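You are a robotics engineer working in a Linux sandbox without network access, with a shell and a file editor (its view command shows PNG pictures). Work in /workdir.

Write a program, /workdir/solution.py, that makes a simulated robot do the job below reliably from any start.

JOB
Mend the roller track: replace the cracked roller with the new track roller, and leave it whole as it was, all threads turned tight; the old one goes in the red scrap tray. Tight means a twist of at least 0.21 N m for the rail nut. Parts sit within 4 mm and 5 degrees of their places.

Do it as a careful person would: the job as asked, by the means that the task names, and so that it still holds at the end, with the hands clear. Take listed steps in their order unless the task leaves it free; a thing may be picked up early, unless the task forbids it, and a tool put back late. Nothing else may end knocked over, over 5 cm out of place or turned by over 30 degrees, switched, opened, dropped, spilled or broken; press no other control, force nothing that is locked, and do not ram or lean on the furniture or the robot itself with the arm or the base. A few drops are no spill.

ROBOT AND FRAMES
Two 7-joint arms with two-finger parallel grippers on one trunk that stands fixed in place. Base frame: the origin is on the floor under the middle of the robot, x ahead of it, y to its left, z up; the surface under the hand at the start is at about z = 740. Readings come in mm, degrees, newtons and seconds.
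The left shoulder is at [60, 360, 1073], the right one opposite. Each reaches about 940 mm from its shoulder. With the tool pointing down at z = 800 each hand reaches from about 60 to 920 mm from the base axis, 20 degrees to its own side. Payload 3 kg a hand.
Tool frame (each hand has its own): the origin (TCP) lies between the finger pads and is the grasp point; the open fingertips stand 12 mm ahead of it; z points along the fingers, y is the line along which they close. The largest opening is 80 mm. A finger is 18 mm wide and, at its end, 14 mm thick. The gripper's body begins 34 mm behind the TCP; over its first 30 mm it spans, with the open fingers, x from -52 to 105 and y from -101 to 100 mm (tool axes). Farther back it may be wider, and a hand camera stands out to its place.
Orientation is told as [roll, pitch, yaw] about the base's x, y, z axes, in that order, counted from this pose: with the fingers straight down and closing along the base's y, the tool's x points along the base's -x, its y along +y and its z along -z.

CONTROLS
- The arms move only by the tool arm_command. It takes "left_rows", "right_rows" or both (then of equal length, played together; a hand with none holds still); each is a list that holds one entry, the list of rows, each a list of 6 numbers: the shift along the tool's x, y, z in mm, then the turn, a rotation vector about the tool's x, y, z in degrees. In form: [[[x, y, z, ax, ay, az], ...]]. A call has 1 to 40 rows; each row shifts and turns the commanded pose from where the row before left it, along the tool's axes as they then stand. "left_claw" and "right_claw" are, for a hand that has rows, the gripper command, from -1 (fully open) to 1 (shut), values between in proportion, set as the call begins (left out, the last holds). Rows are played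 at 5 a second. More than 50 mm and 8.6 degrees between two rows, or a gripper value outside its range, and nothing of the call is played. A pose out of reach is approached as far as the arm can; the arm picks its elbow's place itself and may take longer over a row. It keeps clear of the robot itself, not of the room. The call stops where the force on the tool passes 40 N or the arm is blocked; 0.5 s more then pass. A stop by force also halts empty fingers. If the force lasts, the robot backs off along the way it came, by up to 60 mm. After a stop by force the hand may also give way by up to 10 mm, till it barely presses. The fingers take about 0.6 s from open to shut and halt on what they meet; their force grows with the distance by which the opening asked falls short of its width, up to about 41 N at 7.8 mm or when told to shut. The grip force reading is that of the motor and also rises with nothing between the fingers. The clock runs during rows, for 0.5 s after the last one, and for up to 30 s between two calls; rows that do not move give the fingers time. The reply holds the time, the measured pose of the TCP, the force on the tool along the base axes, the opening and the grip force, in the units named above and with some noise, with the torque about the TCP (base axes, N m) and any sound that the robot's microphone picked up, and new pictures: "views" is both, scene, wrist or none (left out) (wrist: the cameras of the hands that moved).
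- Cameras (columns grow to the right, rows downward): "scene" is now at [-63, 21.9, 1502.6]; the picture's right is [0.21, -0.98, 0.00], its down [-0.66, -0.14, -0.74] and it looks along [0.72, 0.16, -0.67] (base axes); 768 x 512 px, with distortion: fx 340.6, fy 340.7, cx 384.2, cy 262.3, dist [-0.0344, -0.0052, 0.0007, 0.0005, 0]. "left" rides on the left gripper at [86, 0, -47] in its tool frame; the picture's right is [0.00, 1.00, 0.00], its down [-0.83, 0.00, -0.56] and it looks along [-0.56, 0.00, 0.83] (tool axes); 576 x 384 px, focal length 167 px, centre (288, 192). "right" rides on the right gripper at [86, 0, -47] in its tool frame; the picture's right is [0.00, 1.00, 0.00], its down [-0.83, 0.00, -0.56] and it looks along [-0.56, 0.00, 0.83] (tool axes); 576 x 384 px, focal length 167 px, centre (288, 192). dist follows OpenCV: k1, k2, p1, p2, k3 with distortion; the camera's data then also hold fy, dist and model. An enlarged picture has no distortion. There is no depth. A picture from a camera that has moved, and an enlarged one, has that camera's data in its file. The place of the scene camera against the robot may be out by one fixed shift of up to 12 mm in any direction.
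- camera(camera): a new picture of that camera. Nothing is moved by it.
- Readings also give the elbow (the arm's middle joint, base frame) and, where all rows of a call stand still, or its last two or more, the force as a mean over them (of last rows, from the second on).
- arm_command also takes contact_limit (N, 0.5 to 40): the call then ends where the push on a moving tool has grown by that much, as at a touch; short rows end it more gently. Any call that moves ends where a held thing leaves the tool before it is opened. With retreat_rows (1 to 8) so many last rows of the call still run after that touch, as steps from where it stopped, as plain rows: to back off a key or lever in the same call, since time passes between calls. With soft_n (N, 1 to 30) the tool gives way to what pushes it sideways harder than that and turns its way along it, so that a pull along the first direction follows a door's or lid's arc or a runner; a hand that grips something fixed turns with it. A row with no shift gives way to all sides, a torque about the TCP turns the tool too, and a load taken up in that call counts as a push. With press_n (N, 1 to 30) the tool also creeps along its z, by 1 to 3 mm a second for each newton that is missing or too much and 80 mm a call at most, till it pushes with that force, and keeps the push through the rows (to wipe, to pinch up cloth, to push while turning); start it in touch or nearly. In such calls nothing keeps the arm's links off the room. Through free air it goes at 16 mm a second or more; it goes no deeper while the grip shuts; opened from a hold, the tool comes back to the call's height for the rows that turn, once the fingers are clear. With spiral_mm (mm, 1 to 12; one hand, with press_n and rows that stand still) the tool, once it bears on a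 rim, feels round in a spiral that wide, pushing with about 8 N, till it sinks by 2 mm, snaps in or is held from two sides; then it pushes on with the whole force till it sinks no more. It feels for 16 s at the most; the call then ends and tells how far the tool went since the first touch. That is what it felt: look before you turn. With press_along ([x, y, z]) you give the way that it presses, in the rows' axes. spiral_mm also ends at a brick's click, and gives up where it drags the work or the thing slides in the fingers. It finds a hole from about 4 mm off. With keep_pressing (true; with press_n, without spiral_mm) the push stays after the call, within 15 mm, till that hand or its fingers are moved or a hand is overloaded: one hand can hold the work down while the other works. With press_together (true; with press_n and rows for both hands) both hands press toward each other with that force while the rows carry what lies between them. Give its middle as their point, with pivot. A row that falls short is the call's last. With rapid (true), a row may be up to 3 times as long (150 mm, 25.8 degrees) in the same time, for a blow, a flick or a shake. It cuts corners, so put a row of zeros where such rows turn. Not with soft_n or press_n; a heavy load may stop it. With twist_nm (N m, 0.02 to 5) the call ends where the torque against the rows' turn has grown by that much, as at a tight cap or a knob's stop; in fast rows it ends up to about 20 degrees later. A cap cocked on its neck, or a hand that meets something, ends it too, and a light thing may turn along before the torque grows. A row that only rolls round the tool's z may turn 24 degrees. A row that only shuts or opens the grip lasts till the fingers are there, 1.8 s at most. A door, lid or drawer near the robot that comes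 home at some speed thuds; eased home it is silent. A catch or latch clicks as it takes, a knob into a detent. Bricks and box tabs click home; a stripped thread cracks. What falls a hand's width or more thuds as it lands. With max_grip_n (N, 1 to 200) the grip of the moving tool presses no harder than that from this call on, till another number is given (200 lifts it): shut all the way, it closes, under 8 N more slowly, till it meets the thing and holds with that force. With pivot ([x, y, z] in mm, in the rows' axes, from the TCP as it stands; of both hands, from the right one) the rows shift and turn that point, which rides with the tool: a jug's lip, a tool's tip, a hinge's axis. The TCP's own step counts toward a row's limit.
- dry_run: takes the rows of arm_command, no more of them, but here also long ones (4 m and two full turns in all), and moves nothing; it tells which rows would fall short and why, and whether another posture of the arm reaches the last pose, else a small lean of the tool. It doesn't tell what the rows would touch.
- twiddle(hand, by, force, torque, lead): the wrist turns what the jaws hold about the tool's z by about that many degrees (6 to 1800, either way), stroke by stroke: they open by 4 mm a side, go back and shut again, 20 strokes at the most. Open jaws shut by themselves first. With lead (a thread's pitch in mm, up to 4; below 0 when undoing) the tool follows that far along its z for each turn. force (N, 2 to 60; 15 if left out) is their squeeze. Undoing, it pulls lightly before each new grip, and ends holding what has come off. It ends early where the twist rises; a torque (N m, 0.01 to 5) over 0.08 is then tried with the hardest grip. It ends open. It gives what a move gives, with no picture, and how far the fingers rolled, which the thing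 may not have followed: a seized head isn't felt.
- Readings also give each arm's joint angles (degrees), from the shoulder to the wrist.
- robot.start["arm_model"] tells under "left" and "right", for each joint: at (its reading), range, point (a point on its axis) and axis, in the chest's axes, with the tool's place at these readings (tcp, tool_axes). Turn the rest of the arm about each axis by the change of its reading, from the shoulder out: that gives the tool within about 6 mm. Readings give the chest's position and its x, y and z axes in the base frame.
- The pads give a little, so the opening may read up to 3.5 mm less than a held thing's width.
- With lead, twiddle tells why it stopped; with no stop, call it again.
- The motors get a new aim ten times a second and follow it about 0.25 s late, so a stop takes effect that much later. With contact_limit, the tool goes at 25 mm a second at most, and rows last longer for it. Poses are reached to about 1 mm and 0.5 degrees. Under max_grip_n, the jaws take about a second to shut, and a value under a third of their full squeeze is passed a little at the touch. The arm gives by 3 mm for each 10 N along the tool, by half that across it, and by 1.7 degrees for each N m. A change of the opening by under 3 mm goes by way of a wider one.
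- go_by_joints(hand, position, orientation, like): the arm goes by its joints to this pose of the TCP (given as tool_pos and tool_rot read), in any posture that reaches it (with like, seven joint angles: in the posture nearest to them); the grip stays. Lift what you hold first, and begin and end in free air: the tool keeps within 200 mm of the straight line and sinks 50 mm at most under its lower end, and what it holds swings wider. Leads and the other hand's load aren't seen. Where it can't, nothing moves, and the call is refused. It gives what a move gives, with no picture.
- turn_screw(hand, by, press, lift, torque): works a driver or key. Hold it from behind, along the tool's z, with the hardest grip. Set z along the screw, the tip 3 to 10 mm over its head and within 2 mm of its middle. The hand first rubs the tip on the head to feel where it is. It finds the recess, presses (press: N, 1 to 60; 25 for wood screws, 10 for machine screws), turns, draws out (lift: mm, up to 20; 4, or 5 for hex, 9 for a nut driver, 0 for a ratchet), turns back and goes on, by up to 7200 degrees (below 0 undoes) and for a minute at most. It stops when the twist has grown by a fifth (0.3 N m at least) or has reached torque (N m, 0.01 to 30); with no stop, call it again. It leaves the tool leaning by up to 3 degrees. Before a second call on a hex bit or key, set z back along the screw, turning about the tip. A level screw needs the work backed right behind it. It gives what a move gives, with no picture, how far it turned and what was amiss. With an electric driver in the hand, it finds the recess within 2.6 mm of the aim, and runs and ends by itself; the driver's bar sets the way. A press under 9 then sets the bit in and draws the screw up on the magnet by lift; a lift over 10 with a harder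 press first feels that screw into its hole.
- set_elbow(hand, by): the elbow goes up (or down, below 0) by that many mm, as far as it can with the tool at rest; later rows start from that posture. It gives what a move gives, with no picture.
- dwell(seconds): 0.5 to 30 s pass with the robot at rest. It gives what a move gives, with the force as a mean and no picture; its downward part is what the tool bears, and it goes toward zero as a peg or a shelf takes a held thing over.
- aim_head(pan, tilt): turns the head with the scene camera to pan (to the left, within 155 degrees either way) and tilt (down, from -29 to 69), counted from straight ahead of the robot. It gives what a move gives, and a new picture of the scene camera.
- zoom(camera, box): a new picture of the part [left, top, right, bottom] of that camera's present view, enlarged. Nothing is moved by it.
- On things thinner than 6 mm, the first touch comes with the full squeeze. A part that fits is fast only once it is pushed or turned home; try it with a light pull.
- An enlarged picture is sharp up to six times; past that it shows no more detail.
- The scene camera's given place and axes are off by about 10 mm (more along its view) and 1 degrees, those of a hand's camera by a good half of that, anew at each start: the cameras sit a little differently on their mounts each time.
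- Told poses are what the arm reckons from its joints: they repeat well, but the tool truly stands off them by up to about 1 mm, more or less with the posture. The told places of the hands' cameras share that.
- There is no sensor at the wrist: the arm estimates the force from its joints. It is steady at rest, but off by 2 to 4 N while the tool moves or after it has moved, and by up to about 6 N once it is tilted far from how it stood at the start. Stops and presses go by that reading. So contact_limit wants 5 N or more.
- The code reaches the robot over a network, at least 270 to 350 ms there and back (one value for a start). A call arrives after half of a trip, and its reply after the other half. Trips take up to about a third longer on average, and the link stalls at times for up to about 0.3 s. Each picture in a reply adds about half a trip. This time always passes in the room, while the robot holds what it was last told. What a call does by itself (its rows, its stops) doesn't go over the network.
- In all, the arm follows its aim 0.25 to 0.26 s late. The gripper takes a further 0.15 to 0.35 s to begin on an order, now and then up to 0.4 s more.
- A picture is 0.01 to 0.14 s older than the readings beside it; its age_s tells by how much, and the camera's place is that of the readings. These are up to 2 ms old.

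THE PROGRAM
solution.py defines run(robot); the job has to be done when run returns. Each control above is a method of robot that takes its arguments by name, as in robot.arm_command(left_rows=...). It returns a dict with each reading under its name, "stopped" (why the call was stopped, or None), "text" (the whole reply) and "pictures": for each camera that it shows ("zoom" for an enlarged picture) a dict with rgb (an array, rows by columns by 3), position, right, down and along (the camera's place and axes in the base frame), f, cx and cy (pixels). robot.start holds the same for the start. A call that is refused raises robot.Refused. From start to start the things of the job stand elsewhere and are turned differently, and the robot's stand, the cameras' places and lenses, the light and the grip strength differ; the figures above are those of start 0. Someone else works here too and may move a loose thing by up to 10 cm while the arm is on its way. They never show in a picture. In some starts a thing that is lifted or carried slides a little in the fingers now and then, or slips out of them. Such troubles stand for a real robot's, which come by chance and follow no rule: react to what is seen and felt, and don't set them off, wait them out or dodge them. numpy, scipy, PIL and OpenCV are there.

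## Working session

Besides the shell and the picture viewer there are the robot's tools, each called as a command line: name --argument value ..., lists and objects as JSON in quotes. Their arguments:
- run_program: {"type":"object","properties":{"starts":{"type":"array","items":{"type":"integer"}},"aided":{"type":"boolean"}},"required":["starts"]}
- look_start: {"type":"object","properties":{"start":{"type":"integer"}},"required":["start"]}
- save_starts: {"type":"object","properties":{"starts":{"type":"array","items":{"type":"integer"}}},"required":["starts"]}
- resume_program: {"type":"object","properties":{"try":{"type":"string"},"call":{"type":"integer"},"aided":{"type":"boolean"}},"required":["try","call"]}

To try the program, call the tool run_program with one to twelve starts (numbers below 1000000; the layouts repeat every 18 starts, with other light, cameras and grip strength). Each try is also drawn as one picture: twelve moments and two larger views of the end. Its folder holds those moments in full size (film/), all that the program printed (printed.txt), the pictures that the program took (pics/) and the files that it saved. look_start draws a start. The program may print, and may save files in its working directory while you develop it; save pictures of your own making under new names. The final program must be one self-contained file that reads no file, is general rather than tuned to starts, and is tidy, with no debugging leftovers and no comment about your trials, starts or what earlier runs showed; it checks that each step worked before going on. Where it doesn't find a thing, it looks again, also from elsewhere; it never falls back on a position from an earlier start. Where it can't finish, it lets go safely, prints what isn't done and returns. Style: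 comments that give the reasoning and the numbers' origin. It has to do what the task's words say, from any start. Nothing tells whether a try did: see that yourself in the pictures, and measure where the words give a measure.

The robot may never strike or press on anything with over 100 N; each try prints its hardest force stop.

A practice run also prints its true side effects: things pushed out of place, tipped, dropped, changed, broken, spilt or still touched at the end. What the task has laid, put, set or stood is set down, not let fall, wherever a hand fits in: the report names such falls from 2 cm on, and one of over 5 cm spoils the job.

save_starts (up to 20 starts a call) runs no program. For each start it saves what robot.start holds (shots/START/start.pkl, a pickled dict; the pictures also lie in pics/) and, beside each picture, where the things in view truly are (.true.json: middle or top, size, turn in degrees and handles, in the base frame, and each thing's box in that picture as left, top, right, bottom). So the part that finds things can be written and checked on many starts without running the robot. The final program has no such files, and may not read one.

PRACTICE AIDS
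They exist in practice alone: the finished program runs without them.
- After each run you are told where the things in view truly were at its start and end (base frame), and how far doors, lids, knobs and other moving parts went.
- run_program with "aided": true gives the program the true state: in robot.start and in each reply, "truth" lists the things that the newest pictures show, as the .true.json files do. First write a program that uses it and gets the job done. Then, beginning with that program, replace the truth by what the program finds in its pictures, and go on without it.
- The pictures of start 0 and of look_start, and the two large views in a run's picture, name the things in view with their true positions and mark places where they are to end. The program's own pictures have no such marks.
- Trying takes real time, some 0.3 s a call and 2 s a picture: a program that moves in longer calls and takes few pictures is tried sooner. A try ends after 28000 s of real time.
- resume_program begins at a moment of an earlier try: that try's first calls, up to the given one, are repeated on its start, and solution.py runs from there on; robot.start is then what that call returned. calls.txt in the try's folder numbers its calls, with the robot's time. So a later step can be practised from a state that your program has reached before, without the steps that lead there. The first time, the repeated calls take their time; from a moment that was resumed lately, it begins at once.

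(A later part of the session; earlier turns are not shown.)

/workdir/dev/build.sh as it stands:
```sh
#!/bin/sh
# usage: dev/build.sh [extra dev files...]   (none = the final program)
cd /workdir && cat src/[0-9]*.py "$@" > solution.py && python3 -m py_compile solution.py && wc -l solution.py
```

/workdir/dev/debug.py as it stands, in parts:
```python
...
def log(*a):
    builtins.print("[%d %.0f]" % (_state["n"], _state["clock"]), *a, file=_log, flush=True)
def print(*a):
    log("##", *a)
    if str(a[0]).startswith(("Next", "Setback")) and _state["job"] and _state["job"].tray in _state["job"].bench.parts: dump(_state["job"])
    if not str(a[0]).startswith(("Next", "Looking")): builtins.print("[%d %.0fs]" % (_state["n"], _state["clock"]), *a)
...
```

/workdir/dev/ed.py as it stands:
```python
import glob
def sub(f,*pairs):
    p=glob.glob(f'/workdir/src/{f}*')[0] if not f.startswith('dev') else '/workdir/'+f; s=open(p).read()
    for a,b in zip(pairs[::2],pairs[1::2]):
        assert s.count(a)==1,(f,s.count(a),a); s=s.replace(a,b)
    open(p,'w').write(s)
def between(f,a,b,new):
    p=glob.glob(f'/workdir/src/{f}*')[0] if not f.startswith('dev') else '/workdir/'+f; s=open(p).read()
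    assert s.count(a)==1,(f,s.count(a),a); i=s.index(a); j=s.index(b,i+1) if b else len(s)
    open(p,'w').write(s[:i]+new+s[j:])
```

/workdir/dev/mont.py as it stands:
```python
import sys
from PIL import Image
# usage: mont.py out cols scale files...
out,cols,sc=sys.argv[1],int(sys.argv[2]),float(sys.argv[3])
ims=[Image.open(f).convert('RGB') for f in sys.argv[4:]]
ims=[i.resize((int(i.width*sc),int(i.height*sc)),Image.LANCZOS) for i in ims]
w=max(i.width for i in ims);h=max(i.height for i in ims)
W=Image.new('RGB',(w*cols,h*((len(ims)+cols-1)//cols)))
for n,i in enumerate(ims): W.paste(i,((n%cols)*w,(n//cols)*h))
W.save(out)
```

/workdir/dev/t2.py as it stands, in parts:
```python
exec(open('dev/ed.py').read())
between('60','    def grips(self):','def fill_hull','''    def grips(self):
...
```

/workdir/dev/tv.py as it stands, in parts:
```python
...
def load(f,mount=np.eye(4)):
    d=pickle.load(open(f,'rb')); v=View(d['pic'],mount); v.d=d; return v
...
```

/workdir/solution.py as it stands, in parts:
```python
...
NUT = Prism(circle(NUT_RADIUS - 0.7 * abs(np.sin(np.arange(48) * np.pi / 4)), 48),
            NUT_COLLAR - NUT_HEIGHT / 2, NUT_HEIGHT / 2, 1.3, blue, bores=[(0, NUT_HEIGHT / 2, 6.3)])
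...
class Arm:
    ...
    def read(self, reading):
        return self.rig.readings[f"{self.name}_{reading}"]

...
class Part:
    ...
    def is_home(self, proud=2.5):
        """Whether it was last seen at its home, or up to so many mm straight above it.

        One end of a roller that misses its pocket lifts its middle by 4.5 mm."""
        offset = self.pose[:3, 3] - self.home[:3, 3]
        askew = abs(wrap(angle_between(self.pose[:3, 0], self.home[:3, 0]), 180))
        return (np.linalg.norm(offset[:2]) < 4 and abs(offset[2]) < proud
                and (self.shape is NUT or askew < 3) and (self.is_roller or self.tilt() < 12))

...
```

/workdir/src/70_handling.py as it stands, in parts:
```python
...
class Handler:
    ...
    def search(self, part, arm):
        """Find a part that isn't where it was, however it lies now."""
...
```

```bash
cd /workdir && python3 - <<'P'
import re,glob
import numpy as np
def tight(run,a,b):
    out=[]
    for l in open(f'runs/{run}/log.txt'):
        n=int(l[1:].split()[0]) if l.startswith('[') else -1
        if a<=n<=b and (m:=re.search(r'\{(.*?)\} \[.*?, .*?, (.*?)\] .*\] (\S+) (\S+) tz (\S+)',l)):
            out.append(m[5] if m[1]=="'left_rows': 1" else f"\n  [{n} {m[1]} z{m[2]} w{m[3]} f{m[4]} tz{m[5]}{' STOP' if 'stopped' in l else ''}]")
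    print(run,' '.join(out))
tight('046_start80',372,443)
tight('046_start75',320,353)
P
```

```text
046_start80 0.14 
  [373 'left_rows': 1, 'left_claw': -0.05 z845.9 w42.0 f0.0 tz0.14] 
  [374 'left_rows': 11, 'max_grip_n': 18, 'twist_nm': 0.2, 'left_claw': 1.0 z845.3 w29.1 f16.8 tz0.15] 
  [375 'left_rows': 15, 'left_claw': -0.05 z846.1 w42.3 f0.1 tz0.06] 0.07 0.08 0.04 0.05 0.13 0.13 
  [382 'left_rows': 4, 'max_grip_n': 35, 'left_claw': 1.0 z845.2 w28.8 f32.7 tz0.14] 0.09 0.22 0.17 0.17 0.17 0.05 0.05 0.04 0.06 0.08 
  [393 'left_rows': 1, 'left_claw': -0.05 z844.2 w42.6 f0.0 tz0.18] 
  [394 'left_rows': 11, 'max_grip_n': 18, 'twist_nm': 0.2, 'left_claw': 1.0 z843.9 w28.8 f16.4 tz0.08] 
  [395 'left_rows': 15, 'left_claw': -0.05 z846.1 w41.7 f0.1 tz0.07] 0.12 0.1 0.09 0.2 0.18 0.21 
  [402 'left_rows': 4, 'max_grip_n': 35, 'left_claw': 1.0 z846.6 w28.5 f33.8 tz0.22] 0.2 0.11 0.18 0.33 0.08 0.19 0.16 0.14 0.26 0.3 
  [413 'left_rows': 1, 'left_claw': -0.05 z846.3 w41.7 f0.0 tz0.15] 
  [414 'left_rows': 11, 'max_grip_n': 18, 'twist_nm': 0.2, 'left_claw': 1.0 z846.4 w28.8 f17.3 tz0.04 STOP] 
  [415 'left_rows': 8, 'left_claw': -0.05 z846.7 w41.7 f0.0 tz0.11] 0.12 0.19 0.08 0.25 0.13 0.16 
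  [422 'left_rows': 4, 'max_grip_n': 35, 'left_claw': 1.0 z846.6 w29.4 f32.4 tz0.26] 0.39 0.17 0.31 0.42 0.51 0.57 0.51 0.45 0.33 0.23 0.45 0.42 0.44 0.2 0.05 0.49 0.4 0.45 0.36 0.0 
  [443 'left_rows': 1, 'left_claw': -0.05 z846.6 w42.6 f0.1 tz0.0]
046_start75 0.2 0.29 0.29 
  [323 'left_rows': 1, 'left_claw': -0.05 z845.2 w42.2 f0.1 tz-0.03] 
  [324 'left_rows': 11, 'max_grip_n': 18, 'twist_nm': 0.2, 'left_claw': 1.0 z845.4 w29.0 f15.5 tz-0.06 STOP] 
  [325 'left_rows': 9, 'left_claw': -0.05 z845.6 w41.8 f0.1 tz-0.02] -0.03 -0.03 -0.02 -0.14 -0.03 -0.08 
  [332 'left_rows': 4, 'max_grip_n': 35, 'left_claw': 1.0 z845.1 w28.8 f31.8 tz-0.23] 0.26 0.26 0.05 0.13 -0.05 0.19 0.2 0.37 0.1 0.06 0.15 0.33 0.17 0.15 0.11 0.12 0.39 0.47 0.41 0.23 
  [353 'left_rows': 1, 'left_claw': -0.05 z845.1 w41.8 f0.1 tz0.16]
```

```bash
cd /workdir && python3 - <<'P'
exec(open('dev/ed.py').read())
sub('60','''        One end of a roller that misses its pocket lifts its middle by 4.5 mm."""''',
'''        One end of a roller that misses its pocket lifts its middle by 4.5 mm. A nut is either on
        its stud or 19 mm off it, so it can be allowed more for the camera's error."""''',
'''(np.linalg.norm(offset[:2]) < 4 and abs''','''(np.linalg.norm(offset[:2]) < (8 if self.shape is NUT else 4) and abs''')
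P
dev/build.sh && awk 'length>110{print FILENAME": "FNR}' solution.py; python3 -m pyflakes solution.py 2>&1 | head; grep -nE "truth|open\(|pickle|imwrite|debug|TODO|trial|earlier run" solution.py; python3 - <<'P'
import ast,re
s=open('/workdir/solution.py').read(); t=ast.parse(s)
names=set()
for n in ast.walk(t):
    if isinstance(n,(ast.FunctionDef,ast.ClassDef)): names.add(n.name)
for n in t.body:
    if isinstance(n,ast.Assign):
        for x in n.targets: names|={y.id for y in ast.walk(x) if isinstance(y,ast.Name)}
print('unused:',[n for n in names if len(re.findall(r'\b'+n+r'\b',s))<2])
P
grep -n "is_home(" solution.py; md5sum solution.py
```

```text
1704 solution.py
python3.13: No module named pyflakes
392:            trials = np.r_[[best], best + spread * random.standard_normal((300, len(best)))]
393:            columns = np.clip(np.rint(trials @ J.T / Scan.STEP).astype(int) + merit.shape[1] // 2,
396:            best = trials[np.argmax(score * (1 - 0.01 * ((total + trials) ** 2).sum(1)))]
unused: []
919:    def is_home(self, proud=2.5):
1099:        if part.is_home() and part.shape is not NUT:
1282:            if self.bench.grasp(part, arm)[1] > 4 and not part.is_home(THREAD_LENGTH + 3):
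1360:        part, start, was_loose = arm.load, arm.aim, not arm.load.is_home()
1492:            if nut.is_home(THREAD_LENGTH + 3):
1584:        if not part.is_home():
1589:        if not part.is_home():
1597:        if arm.load or not nut.is_home(THREAD_LENGTH + 3):
1612:        if not nut.is_home(THREAD_LENGTH / 2):
1642:        if not nut.is_home(THREAD_LENGTH + 3):
1647:        if not nut.is_home(THREAD_LENGTH + 3):
3a93c8439c9ac43e4c72ac781a23d03f  solution.py
```

run_program --starts '[84,85,86,87,88,89,90,91,92,93,94,95]'

```text
start 84: the program ran to its end; ended at 1256 s after 522 calls; force stops 0; side effects: none; picture: runs/047_start84/film.png
truly, at the start (base frame, mm): track roller middle [627.0, 200.0, 785.0], turned -90.0 degrees; track roller middle [775.0, 522.0, 771.0], turned -68.0 degrees; track roller middle [777.0, 200.0, 785.0], turned -90.0 degrees; track roller middle [852.0, 200.0, 785.0], turned -90.0 degrees; guide rail middle [740.0, 315.0, 810.0], turned -90.0 degrees; guide rail middle [740.0, 85.0, 810.0], turned -90.0 degrees; rail nut middle [740.0, 315.0, 839.0], turned -90.0 degrees; rail nut middle [740.0, 85.0, 839.0], turned -90.0 degrees; cracked roller middle [702.0, 200.0, 785.0], turned -90.0 degrees; red scrap tray top [740.0, -170.0, 745.0], turned -90.0 degrees
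truly, at the end (base frame, mm): track roller middle [627.0, 200.0, 785.0], turned -90.0 degrees; track roller middle [702.0, 200.0, 785.0], turned -90.0 degrees; track roller middle [777.0, 200.0, 785.0], turned -90.0 degrees; track roller middle [852.0, 200.0, 785.0], turned -90.0 degrees; guide rail middle [739.0, 315.0, 810.0], turned -91.0 degrees; guide rail middle [741.0, 85.0, 810.0], turned -90.0 degrees; rail nut middle [740.0, 315.0, 839.0], turned 46.0 degrees; rail nut middle [740.0, 85.0, 839.0], turned 119.0 degrees; cracked roller middle [746.0, -169.0, 770.0], turned -180.0 degrees; red scrap tray top [740.0, -170.0, 745.0], turned -90.0 degrees
Next: find the parts.
Next: take off the left nut.
Next: take off the right nut.
Next: take off the left rail.
Next: take off the right rail.
Next: take off the cracked roller.
Next: lay the cracked roller in the tray.
Next: fit the new roller.
Next: fit the left rail.
Looking for the left rail.
Next: fit the right rail.
Setback: the right rail doesn't go home.
Next: screw the left nut tight.
The left nut holds against 0.39 N m.
Next: screw the right nut tight.
The right nut holds against 0.39 N m.
The track is mended.

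start 85: the program ran to its end; ended at 1086 s after 415 calls; force stops 0; side effects: none; picture: runs/047_start85/film.png
truly, at the start (base frame, mm): track roller middle [527.0, 50.0, 785.0], turned -90.0 degrees; track roller middle [669.0, 325.0, 765.0], turned 74.0 degrees; track roller middle [677.0, 50.0, 785.0], turned -90.0 degrees; track roller middle [752.0, 50.0, 785.0], turned -90.0 degrees; guide rail middle [640.0, 165.0, 810.0], turned -90.0 degrees; guide rail middle [640.0, -65.0, 810.0], turned -90.0 degrees; rail nut middle [640.0, 165.0, 839.0], turned -90.0 degrees; rail nut middle [640.0, -65.0, 839.0], turned -90.0 degrees; cracked roller middle [602.0, 50.0, 785.0], turned -90.0 degrees; red scrap tray top [640.0, -320.0, 745.0], turned -90.0 degrees; red scrap tray middle [640.0, -320.0, 760.0], turned -90.0 degrees; roller rest middle [560.0, 370.0, 749.0], turned -90.0 degrees
truly, at the end (base frame, mm): track roller middle [527.0, 50.0, 785.0], turned -90.0 degrees; track roller middle [603.0, 50.0, 785.0], turned 90.0 degrees; track roller middle [677.0, 50.0, 785.0], turned -90.0 degrees; track roller middle [752.0, 50.0, 785.0], turned -90.0 degrees; guide rail middle [640.0, 165.0, 810.0], turned -90.0 degrees; guide rail middle [641.0, -65.0, 810.0], turned -91.0 degrees; rail nut middle [640.0, 165.0, 839.0], turned -33.0 degrees; rail nut middle [640.0, -65.0, 839.0], turned 77.0 degrees; cracked roller middle [642.0, -320.0, 770.0], turned -180.0 degrees; red scrap tray top [640.0, -320.0, 745.0], turned -90.0 degrees
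Next: find the parts.
Next: take off the left nut.
Next: take off the right nut.
Next: take off the left rail.
Next: take off the right rail.
Next: take off the cracked roller.
Next: lay the cracked roller in the tray.
Next: fit the new roller.
Next: fit the left rail.
Next: fit the right rail.
Next: screw the left nut tight.
The left nut holds against 0.25 N m.
Next: screw the right nut tight.
The right nut holds against 0.43 N m.
The track is mended.

start 86: the program ran to its end; ended at 1226 s after 474 calls; force stops 0; side effects: none; picture: runs/047_start86/film.png
truly, at the start (base frame, mm): track roller middle [628.0, 200.0, 785.0], turned -90.0 degrees; track roller middle [799.0, 553.0, 771.0], turned -114.0 degrees; track roller middle [778.0, 200.0, 785.0], turned -90.0 degrees; track roller middle [853.0, 200.0, 785.0], turned -90.0 degrees; guide rail middle [740.0, 315.0, 810.0], turned -90.0 degrees; guide rail middle [740.0, 85.0, 810.0], turned -90.0 degrees; rail nut middle [740.0, 315.0, 839.0], turned -90.0 degrees; rail nut middle [740.0, 85.0, 839.0], turned -90.0 degrees; cracked roller middle [703.0, 200.0, 785.0], turned -90.0 degrees; red scrap tray top [740.0, -170.0, 745.0], turned -90.0 degrees; red scrap tray middle [740.0, -170.0, 760.0], turned -90.0 degrees
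truly, at the end (base frame, mm): track roller middle [628.0, 200.0, 785.0], turned -90.0 degrees; track roller middle [703.0, 200.0, 785.0], turned -90.0 degrees; track roller middle [778.0, 200.0, 785.0], turned -90.0 degrees; track roller middle [853.0, 200.0, 785.0], turned -90.0 degrees; guide rail middle [741.0, 315.0, 810.0], turned -90.0 degrees; guide rail middle [740.0, 85.0, 810.0], turned -90.0 degrees; rail nut middle [740.0, 315.0, 839.0], turned -16.0 degrees; rail nut middle [740.0, 85.0, 839.0], turned 93.0 degrees; cracked roller middle [740.0, -169.0, 770.0], turned 180.0 degrees; red scrap tray top [740.0, -170.0, 745.0], turned -90.0 degrees
Next: find the parts.
Next: take off the left nut.
Next: take off the right nut.
Setback: the right nut has left the fingers.
Looking for the right nut.
Next: take off the left rail.
Next: take off the right rail.
Next: take off the cracked roller.
Next: lay the cracked roller in the tray.
Next: fit the new roller.
Next: fit the left rail.
Next: fit the right rail.
Next: screw the left nut tight.
The left nut holds against 0.38 N m.
Next: screw the right nut tight.
The right nut holds against 0.35 N m.
The track is mended.

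start 87: the program ran to its end; ended at 1161 s after 462 calls; force stops 0; side effects: none; picture: runs/047_start87/film.png
truly, at the start (base frame, mm): track roller middle [628.0, 150.0, 785.0], turned -90.0 degrees; track roller middle [490.0, 252.0, 765.0], turned 102.0 degrees; track roller middle [778.0, 150.0, 785.0], turned -90.0 degrees; track roller middle [853.0, 150.0, 785.0], turned -90.0 degrees; guide rail middle [740.0, 265.0, 810.0], turned -90.0 degrees; guide rail middle [740.0, 35.0, 810.0], turned -90.0 degrees; rail nut middle [740.0, 265.0, 839.0], turned -90.0 degrees; rail nut middle [740.0, 35.0, 839.0], turned -90.0 degrees; cracked roller middle [703.0, 150.0, 785.0], turned -90.0 degrees; red scrap tray top [740.0, -220.0, 745.0], turned -90.0 degrees; red scrap tray middle [740.0, -220.0, 760.0], turned -90.0 degrees; roller rest middle [660.0, 470.0, 749.0], turned -90.0 degrees
truly, at the end (base frame, mm): track roller middle [628.0, 150.0, 785.0], turned -90.0 degrees; track roller middle [702.0, 150.0, 785.0], turned 90.0 degrees; track roller middle [778.0, 150.0, 785.0], turned -90.0 degrees; track roller middle [853.0, 150.0, 785.0], turned -90.0 degrees; guide rail middle [740.0, 265.0, 810.0], turned -90.0 degrees; guide rail middle [741.0, 35.0, 810.0], turned -90.0 degrees; rail nut middle [740.0, 265.0, 839.0], turned 104.0 degrees; rail nut middle [740.0, 35.0, 839.0], turned 113.0 degrees; cracked roller middle [744.0, -220.0, 770.0], turned 180.0 degrees; red scrap tray top [740.0, -220.0, 745.0], turned -90.0 degrees
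Next: find the parts.
Next: take off the left nut.
Next: take off the right nut.
Next: take off the left rail.
Next: take off the right rail.
Setback: the right rail has left the fingers.
Looking for the right rail.
Next: take off the cracked roller.
Next: lay the cracked roller in the tray.
Next: fit the new roller.
Next: fit the left rail.
Next: fit the right rail.
Next: screw the left nut tight.
The left nut holds against 0.47 N m.
Next: screw the right nut tight.
The right nut holds against 0.39 N m.
The track is mended.

start 88: the program ran to its end; ended at 1084 s after 441 calls; force stops 0; side effects: none; picture: runs/047_start88/film.png
truly, at the start (base frame, mm): track roller middle [627.0, 200.0, 785.0], turned -90.0 degrees; track roller middle [815.0, 506.0, 765.0], turned -93.0 degrees; track roller middle [777.0, 200.0, 785.0], turned -90.0 degrees; track roller middle [852.0, 200.0, 785.0], turned -90.0 degrees; guide rail middle [740.0, 315.0, 810.0], turned -90.0 degrees; guide rail middle [740.0, 85.0, 810.0], turned -90.0 degrees; rail nut middle [740.0, 315.0, 839.0], turned -90.0 degrees; rail nut middle [740.0, 85.0, 839.0], turned -90.0 degrees; cracked roller middle [702.0, 200.0, 785.0], turned -90.0 degrees; red scrap tray top [740.0, -170.0, 745.0], turned -90.0 degrees
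truly, at the end (base frame, mm): track roller middle [627.0, 200.0, 785.0], turned -90.0 degrees; track roller middle [703.0, 200.0, 785.0], turned -90.0 degrees; track roller middle [777.0, 200.0, 785.0], turned -90.0 degrees; track roller middle [852.0, 200.0, 785.0], turned -90.0 degrees; guide rail middle [741.0, 315.0, 810.0], turned -90.0 degrees; guide rail middle [741.0, 85.0, 810.0], turned -90.0 degrees; rail nut middle [740.0, 315.0, 839.0], turned -63.0 degrees; rail nut middle [740.0, 85.0, 839.0], turned 172.0 degrees; cracked roller middle [741.0, -169.0, 770.0], turned -180.0 degrees; red scrap tray top [740.0, -170.0, 745.0], turned -90.0 degrees
Next: find the parts.
Next: take off the left nut.
Next: take off the right nut.
Next: take off the left rail.
Next: take off the right rail.
Next: take off the cracked roller.
Next: lay the cracked roller in the tray.
Setback: the cracked roller doesn't go into the tray.
Next: fit the new roller.
Next: fit the left rail.
Next: fit the right rail.
Next: screw the left nut tight.
The left nut holds against 0.38 N m.
Next: screw the right nut tight.
The right nut holds against 0.42 N m.
The track is mended.

start 89: the program ran to its end; ended at 1070 s after 427 calls; force stops 0; side effects: none; picture: runs/047_start89/film.png
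truly, at the start (base frame, mm): track roller middle [528.0, 150.0, 785.0], turned -90.0 degrees; track roller middle [630.0, 477.0, 771.0], turned -54.0 degrees; track roller middle [678.0, 150.0, 785.0], turned -90.0 degrees; track roller middle [753.0, 150.0, 785.0], turned -90.0 degrees; guide rail middle [640.0, 265.0, 810.0], turned -90.0 degrees; guide rail middle [640.0, 35.0, 810.0], turned -90.0 degrees; rail nut middle [640.0, 265.0, 839.0], turned -90.0 degrees; rail nut middle [640.0, 35.0, 839.0], turned -90.0 degrees; cracked roller middle [603.0, 150.0, 785.0], turned -90.0 degrees; red scrap tray top [640.0, -220.0, 745.0], turned -90.0 degrees; red scrap tray middle [640.0, -220.0, 760.0], turned -90.0 degrees; roller rest middle [630.0, 477.0, 749.0], turned -54.0 degrees; leaflet middle [843.0, 538.0, 873.0], turned -93.0 degrees
truly, at the end (base frame, mm): track roller middle [528.0, 150.0, 785.0], turned -90.0 degrees; track roller middle [602.0, 151.0, 785.0], turned -90.0 degrees; track roller middle [678.0, 150.0, 785.0], turned -90.0 degrees; track roller middle [753.0, 150.0, 785.0], turned -90.0 degrees; guide rail middle [641.0, 265.0, 810.0], turned -90.0 degrees; guide rail middle [640.0, 35.0, 810.0], turned -90.0 degrees; rail nut middle [640.0, 265.0, 839.0], turned 43.0 degrees; rail nut middle [640.0, 35.0, 839.0], turned 57.0 degrees; cracked roller middle [643.0, -220.0, 770.0], turned -180.0 degrees; red scrap tray top [640.0, -220.0, 745.0], turned -90.0 degrees
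Next: find the parts.
Next: take off the left nut.
Next: take off the right nut.
Next: take off the left rail.
Next: take off the right rail.
Next: take off the cracked roller.
Next: lay the cracked roller in the tray.
Next: fit the new roller.
Next: fit the left rail.
Next: fit the right rail.
Next: screw the left nut tight.
The left nut holds against 0.37 N m.
Next: screw the right nut tight.
The right nut holds against 0.42 N m.
The track is mended.

start 90: the program ran to its end; ended at 1197 s after 480 calls; force stops 0; side effects: none; picture: runs/047_start90/film.png
truly, at the start (base frame, mm): track roller middle [628.0, 200.0, 785.0], turned -90.0 degrees; track roller middle [571.0, 489.0, 771.0], turned -103.0 degrees; track roller middle [778.0, 200.0, 785.0], turned -90.0 degrees; track roller middle [853.0, 200.0, 785.0], turned -90.0 degrees; guide rail middle [740.0, 315.0, 810.0], turned -90.0 degrees; guide rail middle [740.0, 85.0, 810.0], turned -90.0 degrees; rail nut middle [740.0, 315.0, 839.0], turned -90.0 degrees; rail nut middle [740.0, 85.0, 839.0], turned -90.0 degrees; cracked roller middle [703.0, 200.0, 785.0], turned -90.0 degrees; red scrap tray top [740.0, -170.0, 745.0], turned -90.0 degrees; roller rest middle [571.0, 489.0, 749.0], turned -103.0 degrees; red scrap tray middle [740.0, -170.0, 760.0], turned -90.0 degrees
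truly, at the end (base frame, mm): track roller middle [628.0, 200.0, 785.0], turned -90.0 degrees; track roller middle [703.0, 200.0, 785.0], turned -90.0 degrees; track roller middle [778.0, 200.0, 785.0], turned -90.0 degrees; track roller middle [853.0, 200.0, 785.0], turned -90.0 degrees; guide rail middle [740.0, 315.0, 810.0], turned -90.0 degrees; guide rail middle [740.0, 85.0, 810.0], turned -90.0 degrees; rail nut middle [740.0, 315.0, 839.0], turned 53.0 degrees; rail nut middle [740.0, 85.0, 839.0], turned -179.0 degrees; cracked roller middle [743.0, -169.0, 770.0], turned -180.0 degrees; red scrap tray top [740.0, -170.0, 745.0], turned -90.0 degrees; roller rest middle [571.0, 489.0, 749.0], turned -103.0 degrees
Next: find the parts.
Next: take off the left nut.
Next: take off the right nut.
Next: take off the left rail.
Next: take off the right rail.
Next: take off the cracked roller.
Setback: the cracked roller has left the fingers.
Looking for the cracked roller.
Next: lay the cracked roller in the tray.
Looking for the cracked roller.
Next: fit the new roller.
Next: fit the left rail.
Next: fit the right rail.
Next: screw the left nut tight.
The left nut holds against 0.38 N m.
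Next: screw the right nut tight.
The right nut holds against 0.41 N m.
The track is mended.

start 91: the program ran to its end; ended at 1113 s after 446 calls; force stops 0; side effects: none; picture: runs/047_start91/film.png
truly, at the start (base frame, mm): track roller middle [677.0, 150.0, 785.0], turned -90.0 degrees; track roller middle [860.0, 457.0, 765.0], turned 67.0 degrees; track roller middle [827.0, 150.0, 785.0], turned -90.0 degrees; track roller middle [902.0, 150.0, 785.0], turned -90.0 degrees; guide rail middle [790.0, 265.0, 810.0], turned -90.0 degrees; guide rail middle [790.0, 35.0, 810.0], turned -90.0 degrees; rail nut middle [790.0, 265.0, 839.0], turned -90.0 degrees; rail nut middle [790.0, 35.0, 839.0], turned -90.0 degrees; cracked roller middle [752.0, 150.0, 785.0], turned -90.0 degrees; red scrap tray top [790.0, -220.0, 745.0], turned -90.0 degrees; roller rest middle [710.0, 470.0, 749.0], turned -90.0 degrees; red scrap tray middle [790.0, -220.0, 760.0], turned -90.0 degrees
truly, at the end (base frame, mm): track roller middle [677.0, 150.0, 785.0], turned -90.0 degrees; track roller middle [752.0, 151.0, 785.0], turned 90.0 degrees; track roller middle [827.0, 150.0, 785.0], turned -90.0 degrees; track roller middle [902.0, 150.0, 785.0], turned -90.0 degrees; guide rail middle [790.0, 264.0, 810.0], turned -90.0 degrees; guide rail middle [790.0, 35.0, 810.0], turned -90.0 degrees; rail nut middle [790.0, 265.0, 839.0], turned 112.0 degrees; rail nut middle [790.0, 35.0, 839.0], turned 160.0 degrees; cracked roller middle [792.0, -221.0, 770.0], turned -180.0 degrees; red scrap tray top [790.0, -220.0, 745.0], turned -90.0 degrees
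Next: find the parts.
Next: take off the left nut.
Next: take off the right nut.
Next: take off the left rail.
Next: take off the right rail.
Next: take off the cracked roller.
Next: lay the cracked roller in the tray.
Next: fit the new roller.
Next: fit the left rail.
Next: fit the right rail.
Next: screw the left nut tight.
The left nut holds against 0.37 N m.
Next: screw the right nut tight.
The right nut holds against 0.34 N m.
The track is mended.

start 92: the program ran to its end; ended at 1270 s after 500 calls; force stops 0; side effects: none; picture: runs/047_start92/film.png
truly, at the start (base frame, mm): track roller middle [578.0, 200.0, 785.0], turned -90.0 degrees; track roller middle [643.0, 493.0, 771.0], turned -54.0 degrees; track roller middle [728.0, 200.0, 785.0], turned -90.0 degrees; track roller middle [803.0, 200.0, 785.0], turned -90.0 degrees; guide rail middle [690.0, 315.0, 810.0], turned -90.0 degrees; guide rail middle [690.0, 85.0, 810.0], turned -90.0 degrees; rail nut middle [690.0, 315.0, 839.0], turned -90.0 degrees; rail nut middle [690.0, 85.0, 839.0], turned -90.0 degrees; cracked roller middle [653.0, 200.0, 785.0], turned -90.0 degrees; red scrap tray top [690.0, -170.0, 745.0], turned -90.0 degrees; roller rest middle [643.0, 493.0, 749.0], turned -54.0 degrees; red scrap tray middle [690.0, -170.0, 760.0], turned -90.0 degrees
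truly, at the end (base frame, mm): track roller middle [578.0, 200.0, 785.0], turned -90.0 degrees; track roller middle [652.0, 200.0, 785.0], turned -90.0 degrees; track roller middle [728.0, 200.0, 785.0], turned -90.0 degrees; track roller middle [803.0, 200.0, 785.0], turned -90.0 degrees; guide rail middle [691.0, 315.0, 810.0], turned -90.0 degrees; guide rail middle [690.0, 85.0, 810.0], turned -90.0 degrees; rail nut middle [690.0, 315.0, 839.0], turned 31.0 degrees; rail nut middle [690.0, 85.0, 839.0], turned -149.0 degrees; cracked roller middle [693.0, -170.0, 770.0], turned 0.0 degrees; red scrap tray top [690.0, -170.0, 745.0], turned -90.0 degrees
Next: find the parts.
Next: take off the left nut.
Next: take off the right nut.
Setback: the right nut has left the fingers.
Looking for the right nut.
Next: take off the left rail.
Next: take off the right rail.
Next: take off the cracked roller.
Next: lay the cracked roller in the tray.
Setback: the scrap tray isn't where it was.
Next: fit the new roller.
Next: fit the left rail.
Next: fit the right rail.
Next: screw the left nut tight.
The left nut holds against 0.45 N m.
Next: screw the right nut tight.
The right nut holds against 0.36 N m.
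The track is mended.

start 93: the program ran to its end; ended at 1081 s after 445 calls; force stops 0; side effects: none; picture: runs/047_start93/film.png
truly, at the start (base frame, mm): track roller middle [577.0, 150.0, 785.0], turned -90.0 degrees; track roller middle [463.0, 472.0, 765.0], turned 94.0 degrees; track roller middle [727.0, 150.0, 785.0], turned -90.0 degrees; track roller middle [802.0, 150.0, 785.0], turned -90.0 degrees; guide rail middle [690.0, 265.0, 810.0], turned -90.0 degrees; guide rail middle [690.0, 35.0, 810.0], turned -90.0 degrees; rail nut middle [690.0, 265.0, 839.0], turned -90.0 degrees; rail nut middle [690.0, 35.0, 839.0], turned -90.0 degrees; cracked roller middle [652.0, 150.0, 785.0], turned -90.0 degrees; red scrap tray top [690.0, -220.0, 745.0], turned -90.0 degrees; roller rest middle [610.0, 470.0, 749.0], turned -90.0 degrees
truly, at the end (base frame, mm): track roller middle [577.0, 150.0, 785.0], turned -90.0 degrees; track roller middle [652.0, 150.0, 785.0], turned 90.0 degrees; track roller middle [727.0, 150.0, 785.0], turned -90.0 degrees; track roller middle [802.0, 150.0, 785.0], turned -90.0 degrees; guide rail middle [690.0, 265.0, 810.0], turned -90.0 degrees; guide rail middle [689.0, 34.0, 810.0], turned -90.0 degrees; rail nut middle [690.0, 265.0, 839.0], turned 47.0 degrees; rail nut middle [690.0, 35.0, 839.0], turned 139.0 degrees; cracked roller middle [692.0, -219.0, 770.0], turned -180.0 degrees; red scrap tray top [690.0, -220.0, 745.0], turned -90.0 degrees
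Next: find the parts.
Next: take off the left nut.
Next: take off the right nut.
Next: take off the left rail.
Next: take off the right rail.
Next: take off the cracked roller.
Next: lay the cracked roller in the tray.
Next: fit the new roller.
Next: fit the left rail.
Next: fit the right rail.
Next: screw the left nut tight.
The left nut holds against 0.39 N m.
Next: screw the right nut tight.
The right nut holds against 0.39 N m.
The track is mended.

start 94: the program ran to its end; ended at 1169 s after 504 calls; force stops 0; side effects: none; picture: runs/047_start94/film.png
truly, at the start (base frame, mm): track roller middle [578.0, 100.0, 785.0], turned -90.0 degrees; track roller middle [719.0, 300.0, 765.0], turned 1.0 degrees; track roller middle [728.0, 100.0, 785.0], turned -90.0 degrees; track roller middle [803.0, 100.0, 785.0], turned -90.0 degrees; guide rail middle [690.0, 215.0, 810.0], turned -90.0 degrees; guide rail middle [690.0, -15.0, 810.0], turned -90.0 degrees; rail nut middle [690.0, 215.0, 839.0], turned -90.0 degrees; rail nut middle [690.0, -15.0, 839.0], turned -90.0 degrees; cracked roller middle [653.0, 100.0, 785.0], turned -90.0 degrees; red scrap tray top [690.0, -270.0, 745.0], turned -90.0 degrees; roller rest middle [610.0, 420.0, 749.0], turned -90.0 degrees; red scrap tray middle [690.0, -270.0, 760.0], turned -90.0 degrees; leaflet middle [969.0, 460.0, 873.0], turned -93.0 degrees
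truly, at the end (base frame, mm): track roller middle [578.0, 100.0, 785.0], turned -90.0 degrees; track roller middle [653.0, 101.0, 785.0], turned -90.0 degrees; track roller middle [728.0, 100.0, 785.0], turned -90.0 degrees; track roller middle [803.0, 100.0, 785.0], turned -90.0 degrees; guide rail middle [690.0, 215.0, 810.0], turned -90.0 degrees; guide rail middle [690.0, -15.0, 810.0], turned -90.0 degrees; rail nut middle [690.0, 215.0, 839.0], turned -16.0 degrees; rail nut middle [690.0, -15.0, 839.0], turned 105.0 degrees; cracked roller middle [692.0, -269.0, 770.0], turned -180.0 degrees; red scrap tray top [690.0, -270.0, 745.0], turned -90.0 degrees
Next: find the parts.
Next: take off the left nut.
Next: take off the right nut.
Next: take off the left rail.
Next: take off the right rail.
Next: take off the cracked roller.
Next: lay the cracked roller in the tray.
Next: fit the new roller.
Next: fit the left rail.
Next: fit the right rail.
Next: screw the left nut tight.
The left nut holds against 0.41 N m.
Next: screw the right nut tight.
The right nut holds against 0.54 N m.
The track is mended.

start 95: the program ran to its end; ended at 1153 s after 456 calls; force stops 0; side effects: none; picture: runs/047_start95/film.png
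truly, at the start (base frame, mm): track roller middle [628.0, 150.0, 785.0], turned -90.0 degrees; track roller middle [733.0, 332.0, 765.0], turned -5.0 degrees; track roller middle [778.0, 150.0, 785.0], turned -90.0 degrees; track roller middle [853.0, 150.0, 785.0], turned -90.0 degrees; guide rail middle [740.0, 265.0, 810.0], turned -90.0 degrees; guide rail middle [740.0, 35.0, 810.0], turned -90.0 degrees; rail nut middle [740.0, 265.0, 839.0], turned -90.0 degrees; rail nut middle [740.0, 35.0, 839.0], turned -90.0 degrees; cracked roller middle [703.0, 150.0, 785.0], turned -90.0 degrees; red scrap tray top [740.0, -220.0, 745.0], turned -90.0 degrees; red scrap tray middle [740.0, -220.0, 760.0], turned -90.0 degrees; roller rest middle [660.0, 470.0, 749.0], turned -90.0 degrees
truly, at the end (base frame, mm): track roller middle [628.0, 150.0, 785.0], turned -90.0 degrees; track roller middle [703.0, 150.0, 785.0], turned -90.0 degrees; track roller middle [778.0, 150.0, 785.0], turned -90.0 degrees; track roller middle [853.0, 150.0, 785.0], turned -90.0 degrees; guide rail middle [740.0, 265.0, 810.0], turned -90.0 degrees; guide rail middle [741.0, 35.0, 810.0], turned -90.0 degrees; rail nut middle [740.0, 265.0, 839.0], turned 85.0 degrees; rail nut middle [740.0, 35.0, 839.0], turned 86.0 degrees; cracked roller middle [742.0, -219.0, 770.0], turned -180.0 degrees; red scrap tray top [740.0, -220.0, 745.0], turned -90.0 degrees
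Next: find the parts.
Next: take off the left nut.
Next: take off the right nut.
Next: take off the left rail.
Next: take off the right rail.
Next: take off the cracked roller.
Next: lay the cracked roller in the tray.
Next: fit the new roller.
Next: fit the left rail.
Looking for the left rail.
Next: fit the right rail.
Next: screw the left nut tight.
The left nut holds against 0.44 N m.
Next: screw the right nut tight.
The right nut holds against 0.55 N m.
The track is mended.
```

```bash
cd /workdir && cp -r src bak/src_047 && cp solution.py bak/solution_047.py && ls runs/047_start84/film | tr '\n' ' ' && F=""; for d in runs/047_start*; do F="$F $d/film/$(ls $d/film | tail -1)"; done; python3 - $F <<'P'
import sys
from PIL import Image
ims=[Image.open(f).convert('RGB') for f in sys.argv[1:]]; print(ims[0].size)
w=380; h=int(ims[0].height*w/ims[0].width); W=Image.new('RGB',(4*w,3*h))
for n,i in enumerate(ims): W.paste(i.resize((w,h),Image.LANCZOS),((n%4)*w,(n//4)*h))
W.save('/tmp/m.png')
import glob,json
for r in ('88','92'):
    out=[]
    for f in sorted(glob.glob(f'runs/047_start{r}/pics/*_zoom.json'))[10:]:
        d=json.load(open(f)); p=d['position']
        if p[2]>1300 or p[1]<-130: out.append(f.split('/')[-1][:3]+('S' if p[2]>1300 else '(%d,%d,%d)'%tuple(p)))
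    print(r,*out)
print(84,*[f.split('/')[-1][:3]+'(%d,%d,%d)'%tuple(p) for f in sorted(glob.glob('runs/047_start84/pics/*_zoom.json'))[45:] if abs((p:=json.load(open(f))['position'])[1]-85)<15])
P
md5sum solution.py runs/047_start84/solution.py
```

```text
00_0s.png 01_44s.png 02_86s.png 03_136s.png 04_192s.png 05_279s.png 06_395s.png 07_570s.png 08_790s.png 09_923s.png 10_1090s.png 11_1256s.png (640, 400)
88 030S 031S 033S 034S 035S 036S 037S 123(439,-132,825) 171S 175S 192S 197(658,-170,849) 198S 200S 205(661,-169,846) 206S 209(655,-169,846) 211S 213S 218(655,-168,877) 230S 234S 240S
92 030S 031S 033S 034S 035S 036S 037S 129(632,-147,1016) 133(367,-135,1016) 148(392,-132,821) 195S 199S 216S 221(603,-171,846) 222S 224S 227(607,-169,906) 228S 232S 240S 241S 252S 256(604,-169,847) 257S 259S 265(597,-171,879) 277S 281S 286S
84 287(652,85,944) 291(652,85,867) 294(652,84,940) 297(652,85,946) 302(653,84,867) 307(653,85,927)
3a93c8439c9ac43e4c72ac781a23d03f  solution.py
3a93c8439c9ac43e4c72ac781a23d03f  runs/047_start84/solution.py
```

View /tmp/m.png

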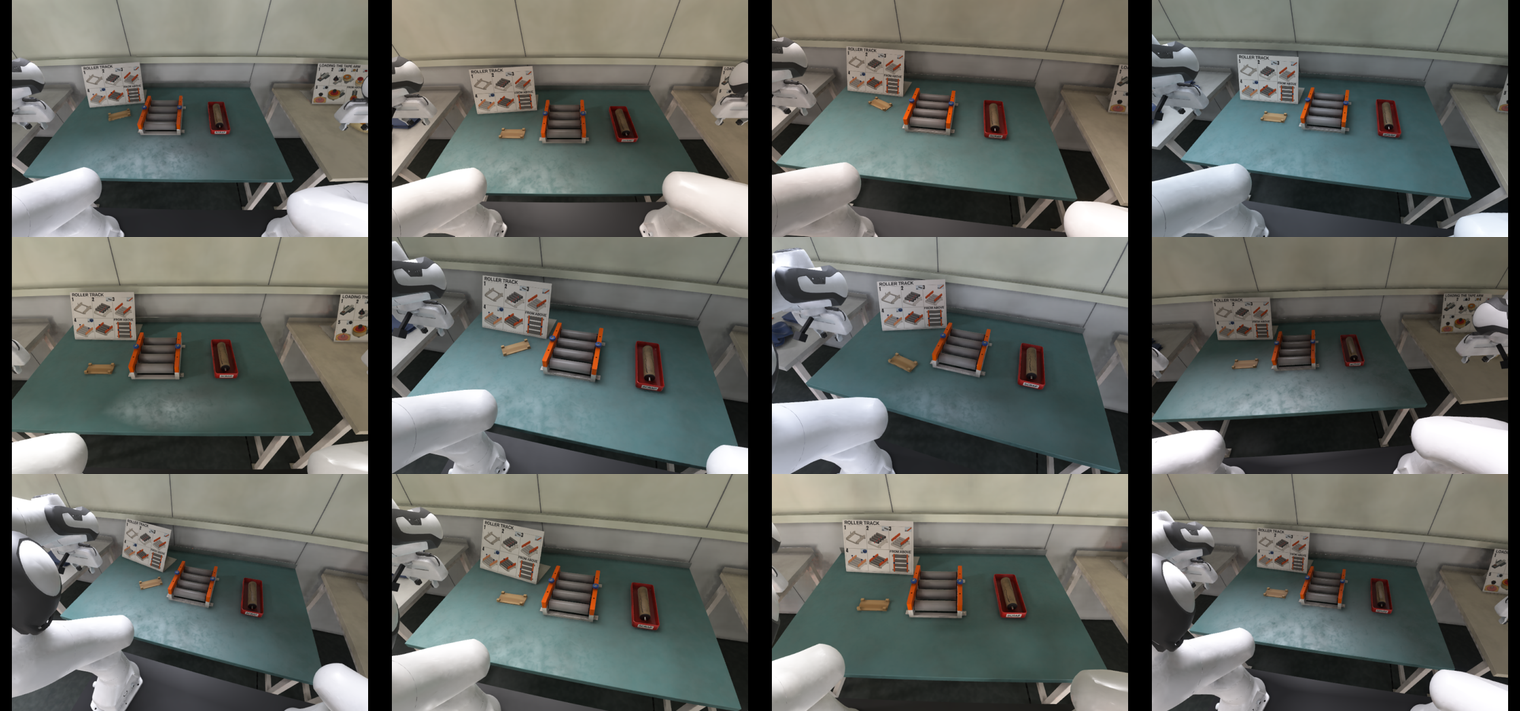

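```bash
cd /workdir && python3 dev/mont.py /tmp/m.png 3 0.55 runs/047_start84/pics/287_zoom.png runs/047_start84/pics/291_zoom.png runs/047_start92/pics/224_zoom.png runs/047_start88/pics/198_zoom.png runs/047_start88/pics/206_zoom.png runs/047_start88/pics/211_zoom.png
```

```text
(no output)
```

View /tmp/m.png

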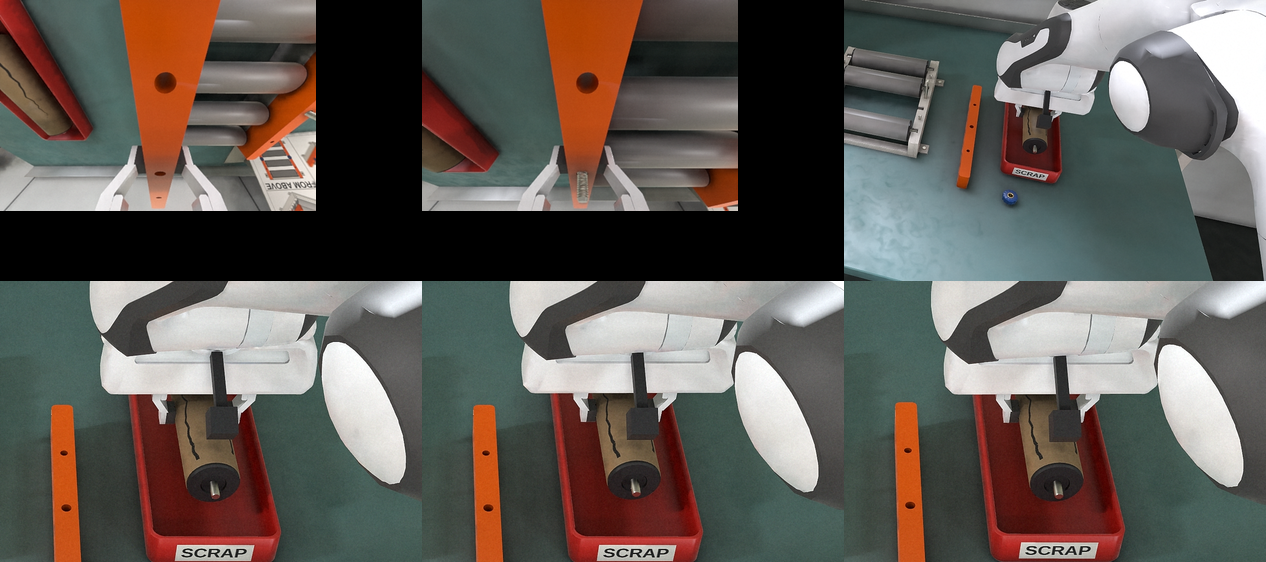

